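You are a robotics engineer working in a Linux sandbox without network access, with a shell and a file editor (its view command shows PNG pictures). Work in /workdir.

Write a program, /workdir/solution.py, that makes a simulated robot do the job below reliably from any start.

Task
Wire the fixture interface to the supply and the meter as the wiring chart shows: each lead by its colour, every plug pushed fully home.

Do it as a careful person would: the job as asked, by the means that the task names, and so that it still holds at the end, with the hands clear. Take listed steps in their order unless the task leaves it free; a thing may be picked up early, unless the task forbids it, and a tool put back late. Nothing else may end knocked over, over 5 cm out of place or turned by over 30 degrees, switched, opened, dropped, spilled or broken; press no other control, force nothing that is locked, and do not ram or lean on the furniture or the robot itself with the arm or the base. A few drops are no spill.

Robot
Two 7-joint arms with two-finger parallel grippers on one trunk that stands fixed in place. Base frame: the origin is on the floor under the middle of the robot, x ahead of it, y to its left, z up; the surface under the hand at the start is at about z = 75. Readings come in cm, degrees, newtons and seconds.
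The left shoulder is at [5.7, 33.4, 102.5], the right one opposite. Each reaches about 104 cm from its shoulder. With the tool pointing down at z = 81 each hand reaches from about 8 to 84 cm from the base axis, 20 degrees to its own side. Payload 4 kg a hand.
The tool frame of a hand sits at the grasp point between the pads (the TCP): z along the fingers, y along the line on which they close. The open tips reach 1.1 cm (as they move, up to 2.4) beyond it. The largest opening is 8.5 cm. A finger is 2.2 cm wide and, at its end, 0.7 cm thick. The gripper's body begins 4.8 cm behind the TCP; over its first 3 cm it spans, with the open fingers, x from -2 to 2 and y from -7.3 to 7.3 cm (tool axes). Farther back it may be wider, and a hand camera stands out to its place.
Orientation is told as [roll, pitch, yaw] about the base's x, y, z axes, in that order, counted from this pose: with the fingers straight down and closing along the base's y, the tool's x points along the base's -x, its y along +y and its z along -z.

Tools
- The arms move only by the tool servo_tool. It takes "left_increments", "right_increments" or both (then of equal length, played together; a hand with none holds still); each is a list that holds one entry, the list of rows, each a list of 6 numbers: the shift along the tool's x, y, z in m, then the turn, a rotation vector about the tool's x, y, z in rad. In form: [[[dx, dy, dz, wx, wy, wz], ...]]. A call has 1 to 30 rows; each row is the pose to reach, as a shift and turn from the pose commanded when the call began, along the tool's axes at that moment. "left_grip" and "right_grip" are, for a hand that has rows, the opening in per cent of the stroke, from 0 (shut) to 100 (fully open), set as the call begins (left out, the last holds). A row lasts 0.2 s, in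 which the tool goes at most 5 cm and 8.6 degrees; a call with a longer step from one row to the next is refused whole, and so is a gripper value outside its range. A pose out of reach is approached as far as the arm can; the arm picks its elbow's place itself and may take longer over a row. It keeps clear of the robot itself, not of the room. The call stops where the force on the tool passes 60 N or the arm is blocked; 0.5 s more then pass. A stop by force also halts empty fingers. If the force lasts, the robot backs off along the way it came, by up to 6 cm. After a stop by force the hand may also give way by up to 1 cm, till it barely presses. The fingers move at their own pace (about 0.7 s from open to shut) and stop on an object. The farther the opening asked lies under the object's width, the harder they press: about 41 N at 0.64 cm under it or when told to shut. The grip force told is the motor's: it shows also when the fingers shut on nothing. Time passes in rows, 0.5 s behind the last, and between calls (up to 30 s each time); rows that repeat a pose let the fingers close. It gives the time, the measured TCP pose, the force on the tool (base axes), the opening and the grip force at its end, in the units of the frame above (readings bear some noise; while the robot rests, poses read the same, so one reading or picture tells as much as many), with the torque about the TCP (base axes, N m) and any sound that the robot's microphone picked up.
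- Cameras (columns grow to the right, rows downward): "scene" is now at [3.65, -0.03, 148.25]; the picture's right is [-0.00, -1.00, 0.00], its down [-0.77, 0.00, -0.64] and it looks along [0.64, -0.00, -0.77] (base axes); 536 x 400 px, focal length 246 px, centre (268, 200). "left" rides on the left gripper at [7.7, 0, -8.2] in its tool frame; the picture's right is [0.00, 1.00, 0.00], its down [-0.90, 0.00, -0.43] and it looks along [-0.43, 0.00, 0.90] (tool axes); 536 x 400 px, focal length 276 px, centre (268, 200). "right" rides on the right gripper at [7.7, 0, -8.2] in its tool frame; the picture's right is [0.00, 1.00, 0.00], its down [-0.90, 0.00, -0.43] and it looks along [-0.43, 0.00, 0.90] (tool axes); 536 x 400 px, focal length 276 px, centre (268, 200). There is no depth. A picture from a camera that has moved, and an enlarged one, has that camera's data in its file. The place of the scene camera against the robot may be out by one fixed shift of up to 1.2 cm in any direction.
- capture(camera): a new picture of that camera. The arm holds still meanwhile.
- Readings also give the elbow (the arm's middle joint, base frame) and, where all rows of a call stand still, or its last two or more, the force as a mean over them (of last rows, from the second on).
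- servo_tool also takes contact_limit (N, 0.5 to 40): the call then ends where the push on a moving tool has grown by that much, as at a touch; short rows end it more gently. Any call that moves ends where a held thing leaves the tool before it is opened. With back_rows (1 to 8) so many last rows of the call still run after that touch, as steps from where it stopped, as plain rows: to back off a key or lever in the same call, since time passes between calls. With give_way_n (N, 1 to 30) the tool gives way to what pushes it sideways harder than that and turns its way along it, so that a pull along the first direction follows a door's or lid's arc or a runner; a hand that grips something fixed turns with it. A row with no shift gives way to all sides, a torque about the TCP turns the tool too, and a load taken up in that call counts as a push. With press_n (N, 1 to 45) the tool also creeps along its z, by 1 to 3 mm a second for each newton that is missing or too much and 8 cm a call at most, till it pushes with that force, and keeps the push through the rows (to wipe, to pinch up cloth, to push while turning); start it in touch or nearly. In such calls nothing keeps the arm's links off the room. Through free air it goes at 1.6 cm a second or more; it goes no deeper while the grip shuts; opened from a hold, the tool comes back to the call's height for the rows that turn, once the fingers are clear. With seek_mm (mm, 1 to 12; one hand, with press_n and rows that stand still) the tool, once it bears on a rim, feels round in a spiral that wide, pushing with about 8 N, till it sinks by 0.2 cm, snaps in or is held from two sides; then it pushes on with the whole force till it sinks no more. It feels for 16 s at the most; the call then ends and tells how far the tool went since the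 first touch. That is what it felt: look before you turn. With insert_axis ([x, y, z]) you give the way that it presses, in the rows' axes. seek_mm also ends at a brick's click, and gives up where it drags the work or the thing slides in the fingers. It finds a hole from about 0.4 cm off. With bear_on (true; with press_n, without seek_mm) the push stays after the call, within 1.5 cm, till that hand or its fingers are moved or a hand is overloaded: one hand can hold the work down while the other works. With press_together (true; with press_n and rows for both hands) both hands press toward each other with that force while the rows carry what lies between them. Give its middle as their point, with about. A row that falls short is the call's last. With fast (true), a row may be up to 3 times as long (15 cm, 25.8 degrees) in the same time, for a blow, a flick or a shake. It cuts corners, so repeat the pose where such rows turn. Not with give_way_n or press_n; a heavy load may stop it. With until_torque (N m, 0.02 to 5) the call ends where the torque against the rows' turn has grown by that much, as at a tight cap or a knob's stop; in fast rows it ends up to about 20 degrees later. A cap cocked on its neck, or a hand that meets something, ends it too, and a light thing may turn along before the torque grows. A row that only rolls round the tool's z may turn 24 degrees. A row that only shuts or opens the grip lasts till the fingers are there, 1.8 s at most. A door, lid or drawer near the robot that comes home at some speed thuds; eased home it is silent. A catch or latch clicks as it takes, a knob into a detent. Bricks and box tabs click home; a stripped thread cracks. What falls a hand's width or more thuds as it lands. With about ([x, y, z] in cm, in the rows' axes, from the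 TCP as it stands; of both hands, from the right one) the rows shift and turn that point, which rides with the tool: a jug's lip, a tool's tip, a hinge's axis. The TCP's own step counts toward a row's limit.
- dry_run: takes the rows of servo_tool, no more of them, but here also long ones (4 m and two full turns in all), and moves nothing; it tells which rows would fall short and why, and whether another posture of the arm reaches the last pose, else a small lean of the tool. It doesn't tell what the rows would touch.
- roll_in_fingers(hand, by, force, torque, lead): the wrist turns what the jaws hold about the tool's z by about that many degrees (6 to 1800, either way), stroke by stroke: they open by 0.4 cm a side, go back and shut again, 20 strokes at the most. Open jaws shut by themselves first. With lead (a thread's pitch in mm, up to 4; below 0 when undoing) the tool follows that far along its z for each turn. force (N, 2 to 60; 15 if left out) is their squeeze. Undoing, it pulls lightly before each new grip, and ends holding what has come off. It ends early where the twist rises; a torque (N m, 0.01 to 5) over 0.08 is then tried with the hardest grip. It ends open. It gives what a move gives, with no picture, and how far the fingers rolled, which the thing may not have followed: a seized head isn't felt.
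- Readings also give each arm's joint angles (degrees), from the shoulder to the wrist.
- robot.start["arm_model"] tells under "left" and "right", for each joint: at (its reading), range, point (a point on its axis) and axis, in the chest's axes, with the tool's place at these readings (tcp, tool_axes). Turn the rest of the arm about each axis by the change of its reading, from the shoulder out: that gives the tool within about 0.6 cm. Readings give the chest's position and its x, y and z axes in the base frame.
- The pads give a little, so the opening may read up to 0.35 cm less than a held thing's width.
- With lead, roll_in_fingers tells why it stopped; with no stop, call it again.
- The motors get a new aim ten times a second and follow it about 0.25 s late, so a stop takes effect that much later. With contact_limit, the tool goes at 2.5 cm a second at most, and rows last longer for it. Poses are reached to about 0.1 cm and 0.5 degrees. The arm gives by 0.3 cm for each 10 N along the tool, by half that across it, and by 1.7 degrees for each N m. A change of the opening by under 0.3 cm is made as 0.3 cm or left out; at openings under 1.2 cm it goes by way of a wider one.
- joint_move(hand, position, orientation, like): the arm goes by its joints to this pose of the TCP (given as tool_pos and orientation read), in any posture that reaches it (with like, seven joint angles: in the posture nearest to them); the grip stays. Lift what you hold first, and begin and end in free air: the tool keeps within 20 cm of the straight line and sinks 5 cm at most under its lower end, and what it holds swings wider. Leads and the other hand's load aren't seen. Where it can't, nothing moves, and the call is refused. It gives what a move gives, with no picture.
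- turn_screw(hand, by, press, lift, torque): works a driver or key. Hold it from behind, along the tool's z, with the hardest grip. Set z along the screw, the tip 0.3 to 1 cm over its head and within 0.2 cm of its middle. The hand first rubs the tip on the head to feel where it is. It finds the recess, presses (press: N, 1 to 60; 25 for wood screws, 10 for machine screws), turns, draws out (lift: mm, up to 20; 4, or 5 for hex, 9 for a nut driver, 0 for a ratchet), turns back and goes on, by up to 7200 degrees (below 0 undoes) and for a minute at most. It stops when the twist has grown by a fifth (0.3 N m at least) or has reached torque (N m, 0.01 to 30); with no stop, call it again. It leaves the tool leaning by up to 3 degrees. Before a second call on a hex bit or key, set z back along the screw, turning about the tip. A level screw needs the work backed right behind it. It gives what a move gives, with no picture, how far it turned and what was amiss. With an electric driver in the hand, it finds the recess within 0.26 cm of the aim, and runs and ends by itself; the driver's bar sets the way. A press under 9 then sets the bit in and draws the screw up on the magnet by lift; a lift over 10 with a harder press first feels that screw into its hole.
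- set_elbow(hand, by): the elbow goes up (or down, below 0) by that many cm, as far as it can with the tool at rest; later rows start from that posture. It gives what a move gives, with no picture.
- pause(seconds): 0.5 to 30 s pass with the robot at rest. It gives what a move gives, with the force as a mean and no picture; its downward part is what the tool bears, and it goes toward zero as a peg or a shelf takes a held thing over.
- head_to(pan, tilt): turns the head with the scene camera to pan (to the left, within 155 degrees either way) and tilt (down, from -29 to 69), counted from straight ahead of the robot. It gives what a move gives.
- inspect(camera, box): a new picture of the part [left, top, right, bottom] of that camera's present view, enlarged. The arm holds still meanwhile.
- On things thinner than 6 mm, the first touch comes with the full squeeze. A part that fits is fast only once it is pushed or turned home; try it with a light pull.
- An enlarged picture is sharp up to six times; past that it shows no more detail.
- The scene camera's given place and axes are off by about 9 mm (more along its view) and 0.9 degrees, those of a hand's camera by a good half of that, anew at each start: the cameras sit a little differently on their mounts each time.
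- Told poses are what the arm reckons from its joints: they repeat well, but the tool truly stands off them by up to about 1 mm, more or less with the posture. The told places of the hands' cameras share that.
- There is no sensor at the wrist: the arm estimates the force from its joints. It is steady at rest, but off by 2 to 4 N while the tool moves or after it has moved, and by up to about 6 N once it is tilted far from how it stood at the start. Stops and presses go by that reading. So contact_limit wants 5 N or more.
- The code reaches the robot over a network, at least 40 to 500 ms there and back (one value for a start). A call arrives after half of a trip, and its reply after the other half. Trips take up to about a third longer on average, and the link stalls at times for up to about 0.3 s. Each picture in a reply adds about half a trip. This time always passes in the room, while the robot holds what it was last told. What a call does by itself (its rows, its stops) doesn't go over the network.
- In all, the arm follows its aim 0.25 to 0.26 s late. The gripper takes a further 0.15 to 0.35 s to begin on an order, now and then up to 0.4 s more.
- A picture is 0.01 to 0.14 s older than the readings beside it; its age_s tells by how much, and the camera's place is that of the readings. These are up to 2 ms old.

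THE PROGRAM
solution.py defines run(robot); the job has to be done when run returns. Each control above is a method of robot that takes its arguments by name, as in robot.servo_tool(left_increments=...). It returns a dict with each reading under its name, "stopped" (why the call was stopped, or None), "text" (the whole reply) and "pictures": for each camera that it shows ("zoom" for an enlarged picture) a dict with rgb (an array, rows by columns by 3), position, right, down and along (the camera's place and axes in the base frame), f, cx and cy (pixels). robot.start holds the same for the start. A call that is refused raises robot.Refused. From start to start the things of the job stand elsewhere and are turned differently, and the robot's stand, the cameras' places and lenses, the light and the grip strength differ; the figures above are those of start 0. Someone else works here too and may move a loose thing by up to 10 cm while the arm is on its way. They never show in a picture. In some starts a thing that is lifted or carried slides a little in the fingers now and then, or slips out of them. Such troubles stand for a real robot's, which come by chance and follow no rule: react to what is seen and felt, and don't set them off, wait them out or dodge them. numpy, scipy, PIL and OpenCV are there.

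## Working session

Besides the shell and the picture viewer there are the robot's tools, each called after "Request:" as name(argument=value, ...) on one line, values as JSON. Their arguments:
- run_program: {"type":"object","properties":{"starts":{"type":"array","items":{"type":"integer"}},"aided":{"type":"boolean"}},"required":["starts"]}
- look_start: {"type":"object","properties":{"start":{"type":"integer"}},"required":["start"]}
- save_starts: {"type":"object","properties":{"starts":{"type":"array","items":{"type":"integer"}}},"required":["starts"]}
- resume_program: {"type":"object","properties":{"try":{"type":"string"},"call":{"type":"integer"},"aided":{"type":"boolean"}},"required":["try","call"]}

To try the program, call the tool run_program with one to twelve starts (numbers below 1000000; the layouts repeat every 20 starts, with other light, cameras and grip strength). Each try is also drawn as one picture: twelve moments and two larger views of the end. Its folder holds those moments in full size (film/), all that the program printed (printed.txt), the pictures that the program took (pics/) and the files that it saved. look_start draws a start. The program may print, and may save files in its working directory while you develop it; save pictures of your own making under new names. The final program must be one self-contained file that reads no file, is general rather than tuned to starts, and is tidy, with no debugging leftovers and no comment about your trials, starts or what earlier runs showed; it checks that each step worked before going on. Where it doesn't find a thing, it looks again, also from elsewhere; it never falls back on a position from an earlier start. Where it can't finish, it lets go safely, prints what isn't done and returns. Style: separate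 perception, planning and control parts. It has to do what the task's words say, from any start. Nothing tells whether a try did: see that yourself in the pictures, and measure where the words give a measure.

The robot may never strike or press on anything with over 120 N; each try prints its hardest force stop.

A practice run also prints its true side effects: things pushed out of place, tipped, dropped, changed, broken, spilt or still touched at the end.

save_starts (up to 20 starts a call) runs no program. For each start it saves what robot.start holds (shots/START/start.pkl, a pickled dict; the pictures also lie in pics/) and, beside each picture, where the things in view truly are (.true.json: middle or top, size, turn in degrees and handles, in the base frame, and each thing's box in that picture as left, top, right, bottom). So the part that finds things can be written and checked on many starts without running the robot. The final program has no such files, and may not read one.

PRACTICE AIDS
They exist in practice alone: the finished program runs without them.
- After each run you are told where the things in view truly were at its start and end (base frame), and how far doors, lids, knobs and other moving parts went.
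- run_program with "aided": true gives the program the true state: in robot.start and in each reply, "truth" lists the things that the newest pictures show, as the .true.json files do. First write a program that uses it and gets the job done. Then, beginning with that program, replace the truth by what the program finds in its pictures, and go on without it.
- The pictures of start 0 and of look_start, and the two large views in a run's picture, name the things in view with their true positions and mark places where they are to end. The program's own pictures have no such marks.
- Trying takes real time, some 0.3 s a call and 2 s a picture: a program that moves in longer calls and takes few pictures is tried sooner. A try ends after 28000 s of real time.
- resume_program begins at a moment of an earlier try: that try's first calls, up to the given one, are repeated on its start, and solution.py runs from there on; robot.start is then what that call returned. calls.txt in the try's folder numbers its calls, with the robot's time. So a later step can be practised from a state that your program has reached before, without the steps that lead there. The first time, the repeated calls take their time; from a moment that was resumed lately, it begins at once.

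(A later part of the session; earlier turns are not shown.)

Request:
run_program(starts=[2,1,3,4], aided=true)

```text
start 2: the program ran to its end; ended at 1068 s after 549 calls; force stops 0; side effects: none; picture: runs/022_start2/film.png
truly, at the start (base frame, cm): yellow patch lead middle [66.5, 32.0, 75.3]; yellow patch plug middle [66.1, 23.1, 75.6], turned -168.0 degrees; yellow patch plug middle [70.2, 23.9, 75.6], turned -168.0 degrees; red patch lead middle [51.4, 29.9, 75.3]; red patch plug middle [49.0, 21.3, 75.6], turned 178.0 degrees; red patch plug middle [53.2, 21.1, 75.6], turned 178.0 degrees; orange patch lead middle [81.5, 26.5, 75.3]; orange patch plug middle [82.6, 17.6, 75.6], turned -159.0 degrees; orange patch plug middle [86.5, 19.1, 75.6], turned -160.0 degrees; black patch lead middle [57.9, 25.1, 75.3]; black patch plug middle [56.8, 16.3, 75.6], turned -174.0 degrees; black patch plug middle [60.9, 16.7, 75.6], turned -174.0 degrees; blue patch lead middle [69.0, -37.6, 75.3]; blue patch plug middle [68.1, -28.7, 75.6], turned -8.0 degrees; blue patch plug middle [72.3, -29.2, 75.6], turned -8.0 degrees; green patch lead middle [50.3, -27.9, 75.3]
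truly, at the end (base frame, cm): yellow patch lead middle [66.8, 3.0, 87.1]; yellow patch plug middle [70.4, 9.5, 80.9], turned 7.0 degrees; yellow patch plug middle [59.5, 2.5, 80.9], turned 90.0 degrees; red patch lead middle [65.0, 7.2, 88.5]; red patch plug middle [59.5, 9.3, 80.9], turned 90.0 degrees; red patch plug middle [70.8, 6.1, 80.9], turned 6.0 degrees; orange patch lead middle [67.2, -3.7, 87.1]; orange patch plug middle [71.3, 2.7, 80.9], turned 6.0 degrees; orange patch plug middle [59.5, -4.3, 80.9], turned 90.0 degrees; black patch lead middle [65.6, 5.3, 86.1]; black patch plug middle [59.5, 5.9, 80.9], turned 90.0 degrees; black patch plug middle [71.7, -0.7, 80.9], turned -83.0 degrees; blue patch lead middle [51.6, -22.4, 77.7]; blue patch plug middle [54.2, -30.8, 76.2], turned 45.0 degrees; blue patch plug middle [54.3, -28.0, 75.6], turned -3.0 degrees; green patch lead middle [50.3, -27.9, 75.3]
black lead: the plug doesn't go home
blue lead: the left hand can't get to where it was sent
blue lead: the left hand can't get to where it was sent
blue lead: the left hand can't get to where it was sent
blue lead: the left hand can't get to where it was sent
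blue lead: a move was stopped: stopped in row 5 (right hand): the force on the tool changed by as much as was asked; the commanded pose now lies on the row's line, as far along as the tool got
blue lead: the plug isn't where it was seen
blue lead: the plug isn't where it was seen
blue lead: the right hand can't get to where it was sent
blue lead: a move was stopped: stopped in row 5 (right hand): the force on the tool changed by as much as was asked; the commanded pose now lies on the row's line, as far along as the tool got
blue lead: the plug isn't where it was seen
blue lead: a move was stopped: stopped in row 5 (right hand): the force on the tool changed by as much as was asked; the commanded pose now lies on the row's line, as far along as the tool got
blue lead: the plug isn't where it was seen
blue lead: a move was stopped: stopped in row 5 (right hand): the force on the tool changed by as much as was asked; the commanded pose now lies on the row's line, as far along as the tool got
blue lead: the plug isn't where it was seen
blue lead: a move was stopped: stopped in row 5 (right hand): the force on the tool changed by as much as was asked; the commanded pose now lies on the row's line, as far along as the tool got
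blue lead: the plug isn't where it was seen
Not done: blue

start 1: the program ran to its end; ended at 815 s after 442 calls; force stops 0; side effects: none; picture: runs/022_start1/film.png
truly, at the start (base frame, cm): yellow patch lead middle [62.7, 39.6, 75.3]; yellow patch plug middle [57.3, 32.4, 75.6], turned 156.0 degrees; yellow patch plug middle [61.1, 30.8, 75.6], turned 160.0 degrees; red patch lead middle [41.6, 40.3, 75.3]; red patch plug middle [39.0, 31.8, 75.6], turned 177.0 degrees; red patch plug middle [43.2, 31.5, 75.6], turned 177.0 degrees; orange patch lead middle [68.7, 39.1, 75.4]; orange patch plug middle [67.6, 30.2, 75.6], turned -175.0 degrees; orange patch plug middle [71.7, 30.7, 75.6], turned -172.0 degrees; black patch lead middle [49.9, 36.8, 75.3]; black patch plug middle [48.4, 28.0, 75.6], turned -177.0 degrees; black patch plug middle [52.6, 28.2, 75.6], turned -177.0 degrees; blue patch lead middle [58.3, -31.5, 75.3]; blue patch plug middle [58.1, -22.6, 75.6], turned -12.0 degrees; blue patch plug middle [62.2, -23.5, 75.6], turned -12.0 degrees; green patch lead middle [40.8, -32.9, 75.3]
truly, at the end (base frame, cm): yellow patch lead middle [54.4, 14.8, 88.8]; yellow patch plug middle [49.5, 12.5, 80.9], turned 89.0 degrees; yellow patch plug middle [59.6, 18.6, 80.9], turned 2.0 degrees; red patch lead middle [54.1, 13.1, 85.9]; red patch plug middle [59.7, 15.2, 80.9], turned 2.0 degrees; red patch plug middle [49.5, 19.3, 80.9], turned 89.0 degrees; orange patch lead middle [56.8, 5.1, 85.8]; orange patch plug middle [59.9, 11.8, 80.9], turned 2.0 degrees; orange patch plug middle [49.5, 5.7, 80.9], turned 90.0 degrees; black patch lead middle [53.5, 8.4, 85.2]; black patch plug middle [60.1, 8.4, 80.9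], turned 2.0 degrees; black patch plug middle [49.5, 15.9, 81.0], turned 88.0 degrees; blue patch lead middle [54.9, 1.1, 86.3]; blue patch plug middle [60.8, -1.2, 80.9], turned -174.0 degrees; blue patch plug middle [49.5, -4.5, 80.9], turned 90.0 degrees; green patch lead middle [57.0, 1.8, 87.1]
black lead: the plug doesn't go home
orange lead: the right hand can't get to where it was sent
orange lead: joint_move was refused: it found no way there; nothing moved
green lead: the left hand can't get to where it was sent
green lead: the left hand can't get to where it was sent
green lead: the left hand can't get to where it was sent
green lead: the left hand can't get to where it was sent
green lead: the left hand can't get to where it was sent
green lead: the left hand can't get to where it was sent
green lead: the left hand can't get to where it was sent
green lead: the left hand can't get to where it was sent
green lead: the left hand can't get to where it was sent
green lead: the left hand can't get to where it was sent
green lead: the left hand can't get to where it was sent
green lead: the left hand can't get to where it was sent
green lead: the left hand can't get to where it was sent
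green lead: the left hand can't get to where it was sent
green lead: the left hand can't get to where it was sent
green lead: the left hand can't get to where it was sent
Not done: green

start 3: the program ran to its end; ended at 1128 s after 670 calls; force stops 0; side effects: none; picture: runs/022_start3/film.png
truly, at the start (base frame, cm): yellow patch lead middle [63.3, 26.2, 75.3]; yellow patch plug middle [60.7, 17.7, 75.6], turned 177.0 degrees; yellow patch plug middle [64.8, 17.4, 75.6], turned 177.0 degrees; red patch lead middle [45.8, 21.0, 75.3]; red patch plug middle [43.2, 12.5, 75.6], turned 177.0 degrees; red patch plug middle [47.4, 12.2, 75.6], turned 177.0 degrees; orange patch lead middle [68.8, 30.1, 75.3]; orange patch plug middle [69.4, 21.1, 75.6], turned -162.0 degrees; orange patch plug middle [73.4, 22.4, 75.6], turned -162.0 degrees; black patch lead middle [53.1, 30.0, 75.3]; black patch plug middle [52.8, 21.1, 75.6], turned -169.0 degrees; black patch plug middle [56.9, 21.9, 75.6], turned -169.0 degrees; blue patch lead middle [66.6, -40.9, 75.3]; blue patch plug middle [61.4, -33.6, 75.6], turned 22.0 degrees; blue patch plug middle [65.3, -32.0, 75.6], turned 22.0 degrees; green patch lead middle [40.8, -38.8, 75.3]
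truly, at the end (base frame, cm): yellow patch lead middle [61.8, 3.5, 87.1]; yellow patch plug middle [65.3, 10.1, 80.9], turned -1.0 degrees; yellow patch plug middle [54.5, 2.5, 80.9], turned 90.0 degrees; red patch lead middle [59.8, 5.9, 88.7]; red patch plug middle [65.3, 6.7, 80.9], turned -2.0 degrees; red patch plug middle [54.5, 9.3, 80.9], turned 88.0 degrees; orange patch lead middle [62.1, -3.8, 85.7]; orange patch plug middle [65.3, 3.3, 80.9], turned -1.0 degrees; orange patch plug middle [54.5, -4.3, 80.9], turned 90.0 degrees; black patch lead middle [60.0, 3.4, 88.5]; black patch plug middle [54.5, 5.9, 80.9], turned 179.0 degrees; black patch plug middle [65.2, -0.1, 80.9], turned -2.0 degrees; blue patch lead middle [60.1, -8.5, 86.2]; blue patch plug middle [66.6, -10.2, 80.9], turned -179.0 degrees; blue patch plug middle [54.5, -14.5, 80.9], turned 91.0 degrees; green patch lead middle [62.2, -7.5, 86.9]
blue lead: the plug doesn't go home
purple lead: the fingers didn't close on the plug
purple lead: the fingers didn't close on the plug
purple lead: the fingers didn't close on the plug
purple lead: the fingers didn't close on the plug

start 4: the program ran to its end; ended at 747 s after 414 calls; force stops 0; side effects: none; picture: runs/022_start4/film.png
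truly, at the start (base frame, cm): yellow patch lead middle [60.5, 34.6, 75.3]; yellow patch plug middle [58.5, 25.9, 75.6], turned -179.0 degrees; yellow patch plug middle [62.7, 25.9, 75.6], turned -179.0 degrees; red patch lead middle [43.9, 30.9, 75.3]; red patch plug middle [40.0, 22.9, 75.6], turned 168.0 degrees; red patch plug middle [44.1, 22.0, 75.6], turned 168.0 degrees; orange patch lead middle [68.2, 33.0, 75.3]; orange patch plug middle [65.8, 24.4, 75.6], turned 178.0 degrees; orange patch plug middle [70.0, 24.2, 75.6], turned 178.0 degrees; black patch lead middle [50.2, 35.5, 75.3]; black patch plug middle [50.1, 26.6, 75.6], turned -167.0 degrees; black patch plug middle [54.2, 27.5, 75.6], turned -168.0 degrees; blue patch lead middle [61.4, -34.8, 75.3]; blue patch plug middle [56.7, -27.1, 75.6], turned 18.0 degrees; blue patch plug middle [60.7, -25.9, 75.6], turned 18.0 degrees; green patch lead middle [41.6, -34.8, 75.3]
truly, at the end (base frame, cm): yellow patch lead middle [55.1, 10.1, 88.6]; yellow patch plug middle [49.5, 7.5, 80.9], turned 90.0 degrees; yellow patch plug middle [61.5, 13.1, 80.9], turned -1.0 degrees; red patch lead middle [55.3, 10.0, 88.4]; red patch plug middle [61.5, 9.7, 80.9], turned -1.0 degrees; red patch plug middle [49.5, 14.3, 80.9], turned 89.0 degrees; orange patch lead middle [55.2, 3.1, 88.6]; orange patch plug middle [49.5, 0.7, 80.9], turned 89.0 degrees; orange patch plug middle [61.5, 6.3, 80.9], turned -1.0 degrees; black patch lead middle [55.6, 7.1, 88.1]; black patch plug middle [49.5, 10.9, 80.9], turned 179.0 degrees; black patch plug middle [61.5, 2.9, 80.9], turned -2.0 degrees; blue patch lead middle [54.2, -6.1, 88.5]; blue patch plug middle [49.5, -9.5, 80.9], turned 91.0 degrees; blue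 patch plug middle [59.1, -7.4, 80.9], turned -179.0 degrees; green patch lead middle [56.3, -4.1, 87.4]
```

```bash
cd /workdir; python dev/sum.py runs/022_*
```

```text
== runs/022_start1
  black pick l:39q.86 r:37q.89 P(0.47,1.1)NOSNAP z0.38q.74 GRIP_STANDINGr P(0.09,0.1)NOSNAP z0.39q.73 GRIP_STANDINGr P(0.14,0.2)NOSNAP z0.33q.75 GRIP_STANDINGr P(0.06,0.1)NOSNAP z0.28q.71 GRIP_STANDINGr <the plug doesn't go home> REGROUP l:39q.93 r:38!q.88 LET_HANGr l:39q.92 r:27!q.89 LET_HANGr l:39q.94 r:34q.92 P(0.43,1.4) P(0.10,1.4) z-0.07q.67 z-0.08q.74
  orange pick <the right hand can't get to where it was sent> REGROUP <joint_move was refused: it found no way there; nothing moved> REGROUP l:38q.88 r:37q.91 P(0.04,1.0) P(0.11,1.4) z-0.09q.77 z-0.08q.72
  red pick l:39q.91 r:37q.93 P(0.17,1.4) P(0.09,1.4) z-0.07q.80 z-0.05q.74
  yellow pick l:38q.87 r:37q.92 P(0.06,1.1) P(0.05,1.0) z0.01q.76 z-0.07q.70
  blue pick r:38q.93 l:38q.83 P(0.04,1.0) P(0.07,1.1) z-0.08q.82 z-0.08q.73
  green pick r:38q.97 l:40q.88 P(0.06,1.0) P(0.05,1.1) <the left hand can't get to where it was sent> REGROUP <the left hand can't get to where it was sent> REGROUP <the left hand can't get to where it was sent> REGROUP <the left hand can't get to where it was sent> REGROUP <the left hand can't get to where it was sent> REGROUP <the left hand can't get to where it was sent> REGROUP <the left hand can't get to where it was sent> REGROUP <the left hand can't get to where it was sent> REGROUP <the left hand can't get to where it was sent> REGROUP <the left hand can't get to where it was sent> REGROUP <the left hand can't get to where it was sent> REGROUP <the left hand can't get to where it was sent> REGROUP <the left hand can't get to where it was sent> REGROUP <the left hand can't get to where it was sent>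 REGROUP <the left hand can't get to where it was sent> REGROUP <the left hand can't get to where it was sent>
  grip 30 t ('815.2', '631')
== runs/022_start2
  black pick l:39q.85 r:35q.75 P(0.03,1.0) P(0.13,0.6)NOSNAP z0.49q.77 GRIP_STANDINGl P(0.19,0.2)NOSNAP z0.39q.66 GRIP_STANDINGl P(0.21,0.2)NOSNAP z0.39q.65 GRIP_STANDINGl P(0.14,0.1)NOSNAP z0.4q.67 GRIP_STANDINGl <the plug doesn't go home> REGROUP ~pop l:39!q.90 LET_HANGl l:60!q.83 LET_HANGl l:46!q.86 LET_HANGl l:46!q.86 LET_HANGl l:45!q.85 LET_HANGl l:46q.88 r:38q.84 P(0.11,1.3) P(0.11,1.3) z-0.09q.77 z-0.02q.72
  orange pick l:38q.89 r:38q.85 P(0.06,1.0) P(0.09,1.1) z-0.07q.79 z0.1q.72
  red pick l:39q.90 r:37q.85 P(0.01,1.0) P(0.11,1.1) z-0.07q.83 z-0.08q.74
  yellow pick l:38q.92 r:38q.84 P(0.04,1.0) P(0.10,1.1) z-0.05q.79 z-0.07q.70
  blue pick <the left hand can't get to where it was sent> REGROUP <the left hand can't get to where it was sent> REGROUP <the left hand can't get to where it was sent> REGROUP <the left hand can't get to where it was sent> REGROUP LAY_DOWN REGROUP pick <a move was stopped: stopped in row 5 (right hand): the force on the to> REGROUP pick <the plug isn't where it was seen> REGROUP pick <the plug isn't where it was seen> REGROUP <the right hand can't get to where it was sent> REGROUP LAY_DOWN pick <a move was stopped: stopped in row 5 (right hand): the force on the to> REGROUP pick <the plug isn't where it was seen> REGROUP pick <a move was stopped: stopped in row 5 (right hand): the force on the to> REGROUP pick <the plug isn't where it was seen> REGROUP LAY_DOWN pick <a move was stopped: stopped in row 5 (right hand): the force on the to> REGROUP pick <the plug isn't where it was seen> REGROUP pick('0', '0', '0') <a move was stopped: stopped in row 5 (right hand): the force on the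 to> REGROUP pick <the plug isn't where it was seen>
  grip 30 t ('1068.0', '734')
== runs/022_start3
  black pick l:41q.88 r:38q.89 P(0.10,1.0) P(0.41,1.4) z-0.06q.73 z-0.04q.75
  orange pick l:38q.88 r:37q.86 P(0.09,1.0) P(0.10,1.0) z-0.05q.76 z-0.05q.76
  red pick l:38q.87 r:37q.94 P(0.06,1.0) P(0.13,1.0) z-0.05q.80 z-0.07q.76
  yellow pick l:38q.89 r:38q.87 P(0.07,0.9) P(0.14,1.0) z-0.06q.79 z0.02q.68
  blue pick r:38q.92 l:38q.94 P(0.30,1.1) P(0.24,0.9)NOSNAP z0.39q.65 GRIP_STANDINGr P(0.04,0.1)NOSNAP z0.35q.72 GRIP_STANDINGr P(0.08,0.1)NOSNAP z0.32q.71 GRIP_STANDINGr P(0.18,0.1)NOSNAP z0.45q.71 GRIP_STANDINGr <the plug doesn't go home> REGROUP ~pop r:38q.92 l:42q.92 P(0.09,1.0) P(0.14,1.3) z0.07q.79 z-0.1q.66
  green pick r:39q.91 l:38q.91 P(0.15,1.0) P(0.15,1.3) z-0.05q.81 z-0.08q.72
  white pick r:39q.81 l:36q.77 P(0.09,1.1) P(0.14,1.1) z0.01q.62 z0.06q.69
  purple pick r:41q.98 l:50!q.96 LET_HANGl <the fingers didn't close on the plug> REGROUP <the fingers didn't close on the plug> REGROUP <the fingers didn't close on the plug> REGROUP r:41q.92 l:44!q.93 LET_HANGl <the fingers didn't close on the plug> REGROUP LAY_DOWN REGROUP ~thud pick r:38q.90 l:68!q.78 LET_HANGl r:38q.97 l:46q.91 P(0.12,1.0) P(0.11,1.0) z0.08q.73 z-0.07q.67
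  grip 34 t ('1127.6', '931')
== runs/022_start4
  black pick l:38q.80 r:40q.81 P(0.06,1.0) P(0.19,1.4) z-0.12q.74 z-0.09q.76
  orange pick l:38q.92 r:32q.94 P(0.11,1.0) P(0.10,1.0) z-0.1q.81 z-0.11q.70
  red pick l:38q.87 r:37q.92 P(0.06,1.0) P(0.13,1.1) z-0.13q.82 z-0.09q.74
  yellow pick l:38q.84 r:37q.90 P(0.05,1.0) P(0.13,1.1) z-0.09q.79 z-0.07q.68
  blue pick r:38q.94 l:37q.77w1.68 P(0.29,1.1) P(0.16,1.4) z0.11q.79 z-0.08q.72
  green pick r:38q.95 l:37q.92 P(0.06,0.9) P(0.09,1.3) z0.05q.82 z-0.05q.73
  white pick r:38q.80 l:38q.79 P(0.04,1.0) P(0.12,1.3) z-0.03q.60 z0.09q.62
  purple pick r:38q.92 l:37q.92 P(0.08,1.0) P(0.14,1.1) z0.08q.75 z-0.04q.69
  grip 33 t ('746.7', '577')
```

```bash
cd /workdir; ls; ls runs | tail -8; wc -l parts/*; cat dev/build.sh; cat dev/sh.sh; cat parts/p00_head.py parts/p60_control.py
```

```text
__pycache__
dev
parts
pics
runs
shots
solution.py
start0
tmp
020_start3
020_start4
021_start1
021_start14
022_start1
022_start2
022_start3
022_start4
   64 parts/p00_head.py
  153 parts/p10_geometry.py
  164 parts/p20_sockets.py
  234 parts/p30_plugs.py
   65 parts/p40_chart.py
  146 parts/p50_planning.py
  225 parts/p60_control.py
  374 parts/p70_job.py
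 1425 total
#!/bin/bash
# usage: build.sh [overlay files...]
cd /workdir; cat parts/p*.py "$@" > solution.py; python -m py_compile solution.py && wc -l solution.py
# show the log of a run: sh.sh [run] 
cd /workdir; d=${1:-$(ls -d runs/* | sort | tail -1)}; grep -v PIC $d/log.txt | sed -E 's/\|? ?(left|right) joints allow[^]]*\]//g; s/; the commanded pose is now the measured one//' | cut -c1-${W:-300}
"""Wires the fixture interface to the supply and the meter as the wiring chart shows."""

from copy import copy
from dataclasses import dataclass
from itertools import permutations, product

import cv2
import numpy as np
from scipy import ndimage
from scipy.optimize import least_squares, linear_sum_assignment
from scipy.spatial.distance import cdist
from scipy.spatial.transform import Rotation
from scipy.special import erf

UP = np.array([0.0, 0.0, 1.0])

# Sockets and boxes (all lengths in cm)
SOCKET_COUNTS = {"interface": 10, "supply": 4, "meter": 4}
INSTRUMENT_SIDES = {"supply": 1, "meter": -1}
SOCKET_PITCH = 3.4
HOLE_RADIUS, BRASS_RADIUS, COLLAR_RADIUS = 0.21, 0.47, 0.83
BOX_HEIGHT = 4.8
BENCH_GUESS = 75.0
CHART_BEHIND, CHART_LEAN, DOT_RADIUS = 9.0, 15.0, 0.6

# How far a camera may sit off on its mount (cm, rad), and a joint off its zero (rad)
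FAULT_SPREAD = np.r_[np.full(3, 0.6), np.full(3, 0.012), np.full(7, 0.0015)]
RING_NOISE = 0.025

# Plugs and leads
BODY_LENGTH, BODY_WIDTH, BODY_ROUNDING = 2.75, 1.3, 0.2
PIN_LENGTH, BOOT_LENGTH = 1.4, 0.85
HANGING_LENGTH, CORD_BEND = 27.7, 2.0
PIN_RADIUS, BOOT_RADII = 0.17, (0.43, 0.3)
TIP = np.array([0.0, 0.0, BODY_LENGTH / 2 + PIN_LENGTH])
HUES = {"red": (2, 10), "orange": (26, 10), "yellow": (52, 13), "green": (139, 28), "blue": (219, 18),
        "purple": (267, 20)}
COLOURS = (*HUES, "black", "white")

# How far a guess of a plug's pose may be off: shifts (cm) and turns (degrees) in the plug's axes
LYING_SPREAD = np.array([0.05, 2.0, 2.0, 30.0, 2.0, 2.0])
SEATED_SPREAD = np.array([0.06, 0.06, 1.0, 2.0, 2.0, 10.0])
HANGING_SPREAD = np.array([3.0, 3.0, 3.0, 6.0, 6.0, 30.0])
HELD_SPREAD = np.array([1.0, 0.08, 1.0, 1.0, 10.0, 4.0])
EDGE_NOISE, VIEW_DISAGREEMENT = 0.05, 0.04
SURE = 0.55

# How far a plug may be seen to stand out (cm) and still be home, or still have its pin in the hole
HOME, IN_HOLE = 0.32, 1.05

# The robot
SHOULDER = np.array([5.7, 33.4, 102.5])
PLAIN_POSTURE = (-15.0, 12.0, -15.0, 85.0, 2.0, 85.0)
SHOULDER_TO_WRIST, WRIST_TO_TOOL = 73.5, 31.0
STROKE, PAD_HALF_WIDTH, PAD_TIP = 8.5, 1.1, 2.4
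USUAL_SLANT, USUAL_HOLD = 38.0, np.array([-0.05, 0.0, 2.1])
PICK_OPENING, CATCH_OPENING, RELEASE_OPENING = 2.6, 3.9, 2.3
ROW_CM, ROW_DEGREES, ROWS_PER_CALL = 4.2, 7.5, 30


class Setback(Exception):
    """A step didn't work; the job may still be taken up again from what the senses tell."""


# ============================================================================
# Control: hands and cameras
# ============================================================================

class Hand:
    """One arm: its readings, the pose it was last told, and how the plug lies in its fingers."""

    def __init__(self, start, name, side):
        self.name, self.side, self.linkage = name, side, Linkage(start, name)
        self.shoulder = SHOULDER * [1, side, 1]
        self.zero_errors = np.zeros(7)
        self.note(start)
        self.told_aim, self.hold = self.told, None

    def note(self, reply):
        if f"{self.name}_tool_pos" in reply:
            turn = Rotation.from_euler("xyz", reply[f"{self.name}_orientation"], degrees=True).as_matrix()
            self.told = Pose(np.array(reply[f"{self.name}_tool_pos"], float), turn * [-1, 1, -1])
            self.width = float(reply[f"{self.name}_width"])
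            self.twists = self.linkage.twists(np.array(reply[f"{self.name}_joint angles"], float))

    def corrected(self, told):
        return ORIGIN.nudged(self.zero_errors @ self.twists).carrying(told)

    @property
    def pose(self):
        return self.corrected(self.told)

    @property
    def aim(self):
        return self.corrected(self.told_aim)

    @property
    def plug(self):
        return self.pose.carrying(self.hold)

    def fingers(self):
        return finger_blocks(self.pose, self.width)

    def is_at(self, goal):
        distance, angle = self.aim.gap(goal)
        return distance < 1.0 and angle < 3.0

    def seam(self, pose):
        """The azimuth of the camera (mirrored for the right hand) that the last joint can't turn it through."""
        return 140 + self.side * azimuth_of(pose.at - self.shoulder)

    def seam_distance(self, pose):
        return abs(wrap(self.side * stance_angles(pose)[0] - self.seam(pose)))

    def numbers(self, pose):
        """Place, azimuth, lean and roll; the azimuth is counted the way round that the last joint can go."""
        (azimuth, lean, roll), seam = stance_angles(pose), self.seam(pose)
        return np.r_[pose.at, self.side * ((self.side * azimuth - seam) % 360 + seam), lean, roll]

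    def stretch(self, pose):
        """How far the wrist would be from the shoulder."""
        return float(np.linalg.norm(pose.to_base([0, 0, -WRIST_TO_TOOL]) - self.shoulder))

    def within_reach(self, pose, spare=1.5):
        """The pose, drawn toward the shoulder as far as the arm's length asks for."""
        wrist = pose.to_base([0, 0, -WRIST_TO_TOOL]) - self.shoulder
        allowed = np.sqrt(max((SHOULDER_TO_WRIST - spare) ** 2 - wrist[2] ** 2, 0))
        return pose.shifted(-level(azimuth_of(wrist)) * max(0.0, np.hypot(*wrist[:2]) - allowed))

    def way(self, start, goal, shares):
        """Poses at these shares of the way from one pose to another."""
        a, b = self.numbers(start), self.numbers(goal)
        return [self.within_reach(stance(n[:3], *n[3:]), 0.7) for n in a + np.outer(shares, b - a)]

    def rows_needed(self, goal):
        change = self.numbers(goal) - self.numbers(self.aim)
        return max(np.linalg.norm(change[:3]) / ROW_CM, np.linalg.norm(change[3:]) / ROW_DEGREES)

    def rows(self, poses):
        steps = [self.aim.seeing(pose) for pose in poses]
        return [[np.r_[step.at / 100, Rotation.from_matrix(step.axes).as_rotvec()].tolist() for step in steps]]


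def eased_shares(full_rows):
    """Shares of a way, row by row, that begin and end gently."""
    count = int(np.ceil(full_rows)) + 2
    middles = np.arange(count) + 0.5
    speeds = np.minimum(1.0, np.minimum(middles, count - middles) / 2)
    return np.cumsum(speeds) / speeds.sum() if count > 3 else np.array([0.5, 1.0])


class Machine:
    """The robot's controls, in terms of poses and views."""

    def __init__(self, robot):
        self.robot = robot
        self.left, self.right = Hand(robot.start, "left", 1), Hand(robot.start, "right", -1)
        self.hands = {"left": self.left, "right": self.right}
        self.faults = {camera: np.zeros(13) for camera in ("scene", "left", "right")}
        self.whole = {camera: self.view(camera, robot.start["pictures"][camera]) for camera in self.faults}
        self.camera_in_tool = {name: hand.told.seeing(self.whole[name].told) for name, hand in self.hands.items()}

    def allow_for(self, faults):
        self.faults = faults
        for name, hand in self.hands.items():
            hand.zero_errors = faults[name][6:]

    def call(self, control, **arguments):
        try:
            reply = getattr(self.robot, control)(**arguments)
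        except self.robot.Refused as refusal:
            raise Setback(f"{control} was refused: {refusal}") from refusal
        for hand in self.hands.values():
            hand.note(reply)
        return reply

    def servo(self, poses, openings=(), **options):
        """One call that takes each hand through its list of poses."""
        told_aims = {hand: hand.told_aim.carrying(hand.aim.seeing(way[-1])) for hand, way in poses.items()}
        for hand, way in poses.items():
            options[f"{hand.name}_increments"] = hand.rows(way)
        for hand, opening in dict(openings).items():
            options[f"{hand.name}_grip"] = min(100.0, 100 * opening / STROKE)
        reply = self.call("servo_tool", **options)
        for hand in self.hands.values():
            hand.told_aim = told_aims.get(hand, hand.told_aim)
            if reply["stopped"] and hand in poses or hand.told.gap(hand.told_aim)[0] > 1.0:
                hand.told_aim = hand.told
        return reply

    def check_holds(self):
        lost = [hand for hand in self.hands.values() if hand.hold and hand.width < 0.6 * BODY_WIDTH]
        for hand in lost:
            hand.hold = None
        if lost:
            raise Setback("a plug slipped out of the fingers")

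    def move(self, goals, pace=1.0, openings=(), **options):
        """Takes the hands to their goals together, and checks that they are there and still hold their plugs."""
        starts = {hand: hand.aim for hand in goals}
        length = max(hand.rows_needed(goal) for hand, goal in goals.items()) / pace
        calls = max(1, int(np.ceil(length / (ROWS_PER_CALL - 3))))
        for call in range(calls):
            shares = (call + np.r_[eased_shares(length / calls), 1.0]) / calls
            ways = {hand: hand.way(starts[hand], goal, shares) for hand, goal in goals.items()}
            reply = self.servo(ways, openings, **options)
            self.check_holds()
            if reply["stopped"]:
                raise Setback("a move was stopped: " + reply["stopped"])
            for hand, way in ways.items():
                distance, angle = hand.pose.gap(way[-1])
                if distance > 1.0 or angle > 4.0:
                    hand.told_aim = hand.told
                    raise Setback(f"the {hand.name} hand can't get to where it was sent")

    def unwind(self, hand, goal):
        """Takes a hand to an upright pose by its joints, which leaves the arm in its plain posture."""
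        last_joint = hand.seam(goal) + 220 - hand.side * hand.numbers(goal)[3]
        orientation = Rotation.from_matrix(goal.axes * [-1, 1, -1]).as_euler("xyz", degrees=True)
        self.call("joint_move", hand=hand.name, position=goal.at.tolist(), orientation=orientation.tolist(),
                  like=[*PLAIN_POSTURE, float(np.clip(last_joint, -170, 170))])
        hand.told_aim = hand.told
        if hand.pose.gap(goal)[0] > 2.0:
            raise Setback(f"the {hand.name} arm can't be put in its plain posture")

    def reaches(self, hand, goals):
        """Whether the arm could go through these poses."""
        poses = [pose for start, goal in zip([hand.aim, *goals], goals)
                 for pose in hand.way(start, goal, np.linspace(0.125, 1, 8))]
        return "fall short" not in self.call("dry_run", **{f"{hand.name}_increments": hand.rows(poses)})["text"]

    def press_down(self, hand, force):
        """Feels for the hole under the held plug and pushes it in; tells whether it was heard to snap home."""
        reply = self.servo({hand: [hand.aim] * 5}, press_n=force, seek_mm=6, insert_axis=(hand.aim.axes.T @ -UP).tolist())
        hand.told_aim = hand.told
        self.check_holds()
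        return "snap" in reply["text"]

    def set_fingers(self, openings):
        self.servo({hand: [hand.aim] * 3 for hand in openings}, openings)

    def grip(self, hand, plug):
        self.set_fingers({hand: 0})
        if not 0.85 * BODY_WIDTH < hand.width < 1.5 * BODY_WIDTH:
            raise Setback("the fingers didn't close on the plug")
        hand.hold = hand.pose.seeing(plug)

    def let_go(self, hands, opening):
        for hand in hands:
            hand.hold = None
        self.set_fingers({hand: opening for hand in hands})

    def wait(self, seconds):
        self.call("pause", seconds=seconds)
        self.check_holds()

    def turn_head(self, pan, tilt):
        self.call("head_to", pan=pan, tilt=tilt)
        self.capture("scene")

    def view(self, name, picture):
        return View(picture, self.faults[name], *([self.hands[name].twists] if name in self.hands else []))

    def camera(self, name):
        """The whole view of a camera as it stands now, without a new picture."""
        view = copy(self.whole[name])
        if name in self.hands:
            view.told, view.twists = self.hands[name].told.carrying(self.camera_in_tool[name]), self.hands[name].twists
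        return view.correct(self.faults[name])

    def viewing(self, hand, point, azimuth, lean, distance):
        """The tool pose from which the hand's camera looks straight at a point."""
        tool = stance([0, 0, 0], azimuth, lean)
        camera = tool.carrying(self.camera_in_tool[hand.name])
        return hand.within_reach(tool.shifted(point - camera.to_base([0, 0, distance])))

    def capture(self, name):
        self.whole[name] = self.view(name, self.call("capture", camera=name)["pictures"][name])
        return self.whole[name]

    def look(self, name, point, radius):
        """An enlarged picture of what lies within `radius` of a point."""
        view = self.camera(name)
        half = np.minimum(view.size / view.size[1] * max(radius / view.pixel_size(point), 34), view.size / 2)
        middle = np.clip(view.project(point), half, view.size - half)
        box = [int(edge) for edge in np.r_[middle - half, middle + half]]
        return self.view(name, self.call("inspect", camera=name, box=box)["pictures"]["zoom"])
```

```bash
cd /workdir; cat parts/p50_planning.py
```

```text
# ============================================================================
# Planning. Azimuths are those for a lead on the left; `side` mirrors them for the right.
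# ============================================================================

HAND_SHAPE = np.array([[x, y, z] for xs, ys, z in [
    ((-1.1, 1.1), (-2.0, 2.0), 2.3), ((-1.3, 1.3), (-3.2, 3.2), -0.5), ((-2, 2), (-5.5, 0, 5.5), -4.8),
    ((-4, 4, 7, 10), (-3, 3), -7), ((-4, 4, 10), (-4, 4), -11), ((-5, 5), (-5, 5), -20)]
    for x in xs for y in ys])


@dataclass
class Bench:
    """Where the boxes stand, and the places that follow from it."""
    rows: dict
    chart: Pose = None

    @property
    def interface(self):
        return self.rows["interface"]

    @property
    def height(self):
        return self.interface.middle[2] - BOX_HEIGHT

    @property
    def middle(self):
        return np.mean([self.interface.middle, np.mean([self.rows[box].middle for box in INSTRUMENT_SIDES], 0)], 0)

    def obstacles(self):
        """The boxes, the plugs that may stand on them, and the chart."""
        blocks = [block(self.chart, [-5, 0, -6], [16, 19, 5])]
        for box, row in self.rows.items():
            frame = Pose(row.middle, axes_from(UP, row.back))
            behind, half_depth = (0.0, 4.2) if box == "interface" else (2.0, 5.7)
            half_row = (row.count - 1) * SOCKET_PITCH / 2
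            blocks.append(block(frame, [behind, 0, -BOX_HEIGHT / 2], [half_depth, half_row + 2.9, BOX_HEIGHT / 2]))
            blocks.append(block(frame, [0, 0, 3], [1, half_row + 1, 3]))
        return blocks

    def beside(self, side, across, back):
        """A point of the bench top, counted from the middle of the interface."""
        row = self.interface
        return row.middle + row.left * side * across + row.back * back - UP * BOX_HEIGHT

    def near_boxes(self, point):
        """Whether a point lies on the part of the bench that this job takes up."""
        across, back = (point - self.interface.middle) @ np.column_stack([self.interface.left, self.interface.back])
        return abs(across) < 48 and -22 < back < 36

    def hanging_place(self, side):
        """Where a lead's free plug is let hang: over open bench, in reach of both hands."""
        return self.beside(side, 25, np.clip(52 - self.interface.middle[0], -4, 6)) + UP * 11


def working_order(leads):
    """Each instrument from its inner socket outward, so that the hand at work leans over empty sockets only."""
    return sorted(leads, key=lambda lead: (-INSTRUMENT_SIDES[lead.instrument],
                                           -INSTRUMENT_SIDES[lead.instrument] * lead.instrument_socket))


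def waiting_stance(hand, azimuth, across=38):
    return stance([44, hand.side * across, 110], hand.side * azimuth)


@dataclass
class Pick:
    """A way to take a lying plug by its sides: the camera toward the pin or turned from it, pitched and rolled."""
    turn: float
    pitch: float
    roll: float

    @property
    def cost(self):
        """Only the flat grip from behind leaves the plug ready for its socket."""
        ready = not self.turn and self.pitch >= 46
        return (52 - self.pitch) / 30 + abs(self.roll) / 5 if ready else 3 + self.turn / 180 + abs(self.roll) / 4

    def tool(self, plug, height):
        azimuth = azimuth_of(plug.axes[:, 2]) + self.turn
        tool = stance([0, 0, 0], azimuth, -self.pitch, self.roll)
        lowest = tool.to_base(list(product((-PAD_HALF_WIDTH, PAD_HALF_WIDTH), (-1.7, 1.7), [PAD_TIP])))[:, 2].min()
        at = plug.at - level(azimuth) * 2.03 * np.sin(np.radians(self.pitch))
        at[2] = max(height, plug.at[2] - BODY_WIDTH / 2) + 0.12 - lowest
        sideways = level(azimuth + 90)
        return tool.shifted(at + sideways * ((plug.at - at) @ tool.axes[:, 1]) / (sideways @ tool.axes[:, 1]))


def ranked_picks(bench, hand, plugs, penalties):
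    """Plugs, and the ways to take them that are in reach and clear of the boxes; the best first."""
    obstacles, options = bench.obstacles(), []
    for (plug, penalty), *angles in product(zip(plugs, penalties), (0, 180), (52, 46, 30, 15, 0), (0, 6, -6, 12, -12)):
        pick = Pick(*angles)
        tool = pick.tool(plug, bench.height)
        room = min(obstacle.distance(tool.to_base(HAND_SHAPE)).min() for obstacle in obstacles)
        spare = SHOULDER_TO_WRIST - hand.stretch(tool)
        if room > 0.3 and spare > 1.0 and hand.seam_distance(tool) > 15:
            options.append((pick.cost + penalty + 0.3 / room + 0.3 / spare, plug, pick))
    return [option[1:] for option in sorted(options, key=lambda option: option[0])]


def slant_of(hold):
    """The angle between a held plug and the fingers: the hand leans by that much when the pin points down."""
    return float(np.degrees(np.arctan2(hold.axes[0, 2], hold.axes[2, 2])))


def ready_for_socket(hold):
    """Whether a held plug can be pushed home: firmly gripped, at a fit slant, standing out from the finger tips."""
    slant = np.radians(slant_of(hold))
    along, across = hold.at @ hold.axes[:, 2], hold.at @ [-np.cos(slant), 0, np.sin(slant)]
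    finger_tips = PAD_TIP * np.cos(slant) + PAD_HALF_WIDTH * np.sin(slant) - 0.2
    return 25 < slant_of(hold) < 48 and 0.4 < across < 2.25 and finger_tips + 0.15 < along + BODY_LENGTH / 2 < 3.9


def placing(grip_point, point, azimuth, lean, roll=0.0):
    """The tool pose that has this point of the tool frame at that point of the room."""
    tool = stance([0, 0, 0], azimuth, lean, roll)
    return tool.shifted(point - tool.to_base(grip_point))


def holding(hold, azimuth, point, part=np.zeros(3)):
    """The tool pose that has the held plug pin down, or as nearly as is handy, with this part of it at a point."""
    return placing(hold.to_base(part), point, azimuth, np.clip(slant_of(hold), 25, 50))


def dangling(hold, place, *angles):
    """The tool pose with these stance angles from which the other plug of the held lead hangs at a place."""
    pin = stance([0, 0, 0], *angles).carrying(hold).axes[:, 2]
    bend = np.arccos(pin[2])
    out, down = CORD_BEND * (1 - np.cos(bend)), HANGING_LENGTH - CORD_BEND * (bend - np.sin(bend))
    return placing(hold.to_base([0, 0, -BODY_LENGTH / 2 - BOOT_LENGTH]),
                   place + UP * down + level(azimuth_of(pin)) * out, *angles)


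def catching(hand, plug, usual, lean, leeway=20):
    """The tool pose that takes a hanging plug, by its flat sides as far as the hand may turn from `usual`."""
    square = np.clip((azimuth_of(plug.axes[:, 0]) - usual + 45) % 90 - 45, -leeway, leeway)
    tools = [placing(USUAL_HOLD, plug.at, usual + turn, lean)
             for turn in sorted(np.linspace(-leeway, leeway, 9), key=lambda turn: abs(turn - square))]
    return next((tool for tool in tools if hand.stretch(tool) < SHOULDER_TO_WRIST - 1.5), min(tools, key=hand.stretch))


def backed_off(tool, out, up=0.0):
    """A tool pose moved level toward the side that the hand leans to, and up."""
    return tool.shifted(level(stance_angles(tool)[0]) * out * np.sign(stance_angles(tool)[1]) + UP * up)
```

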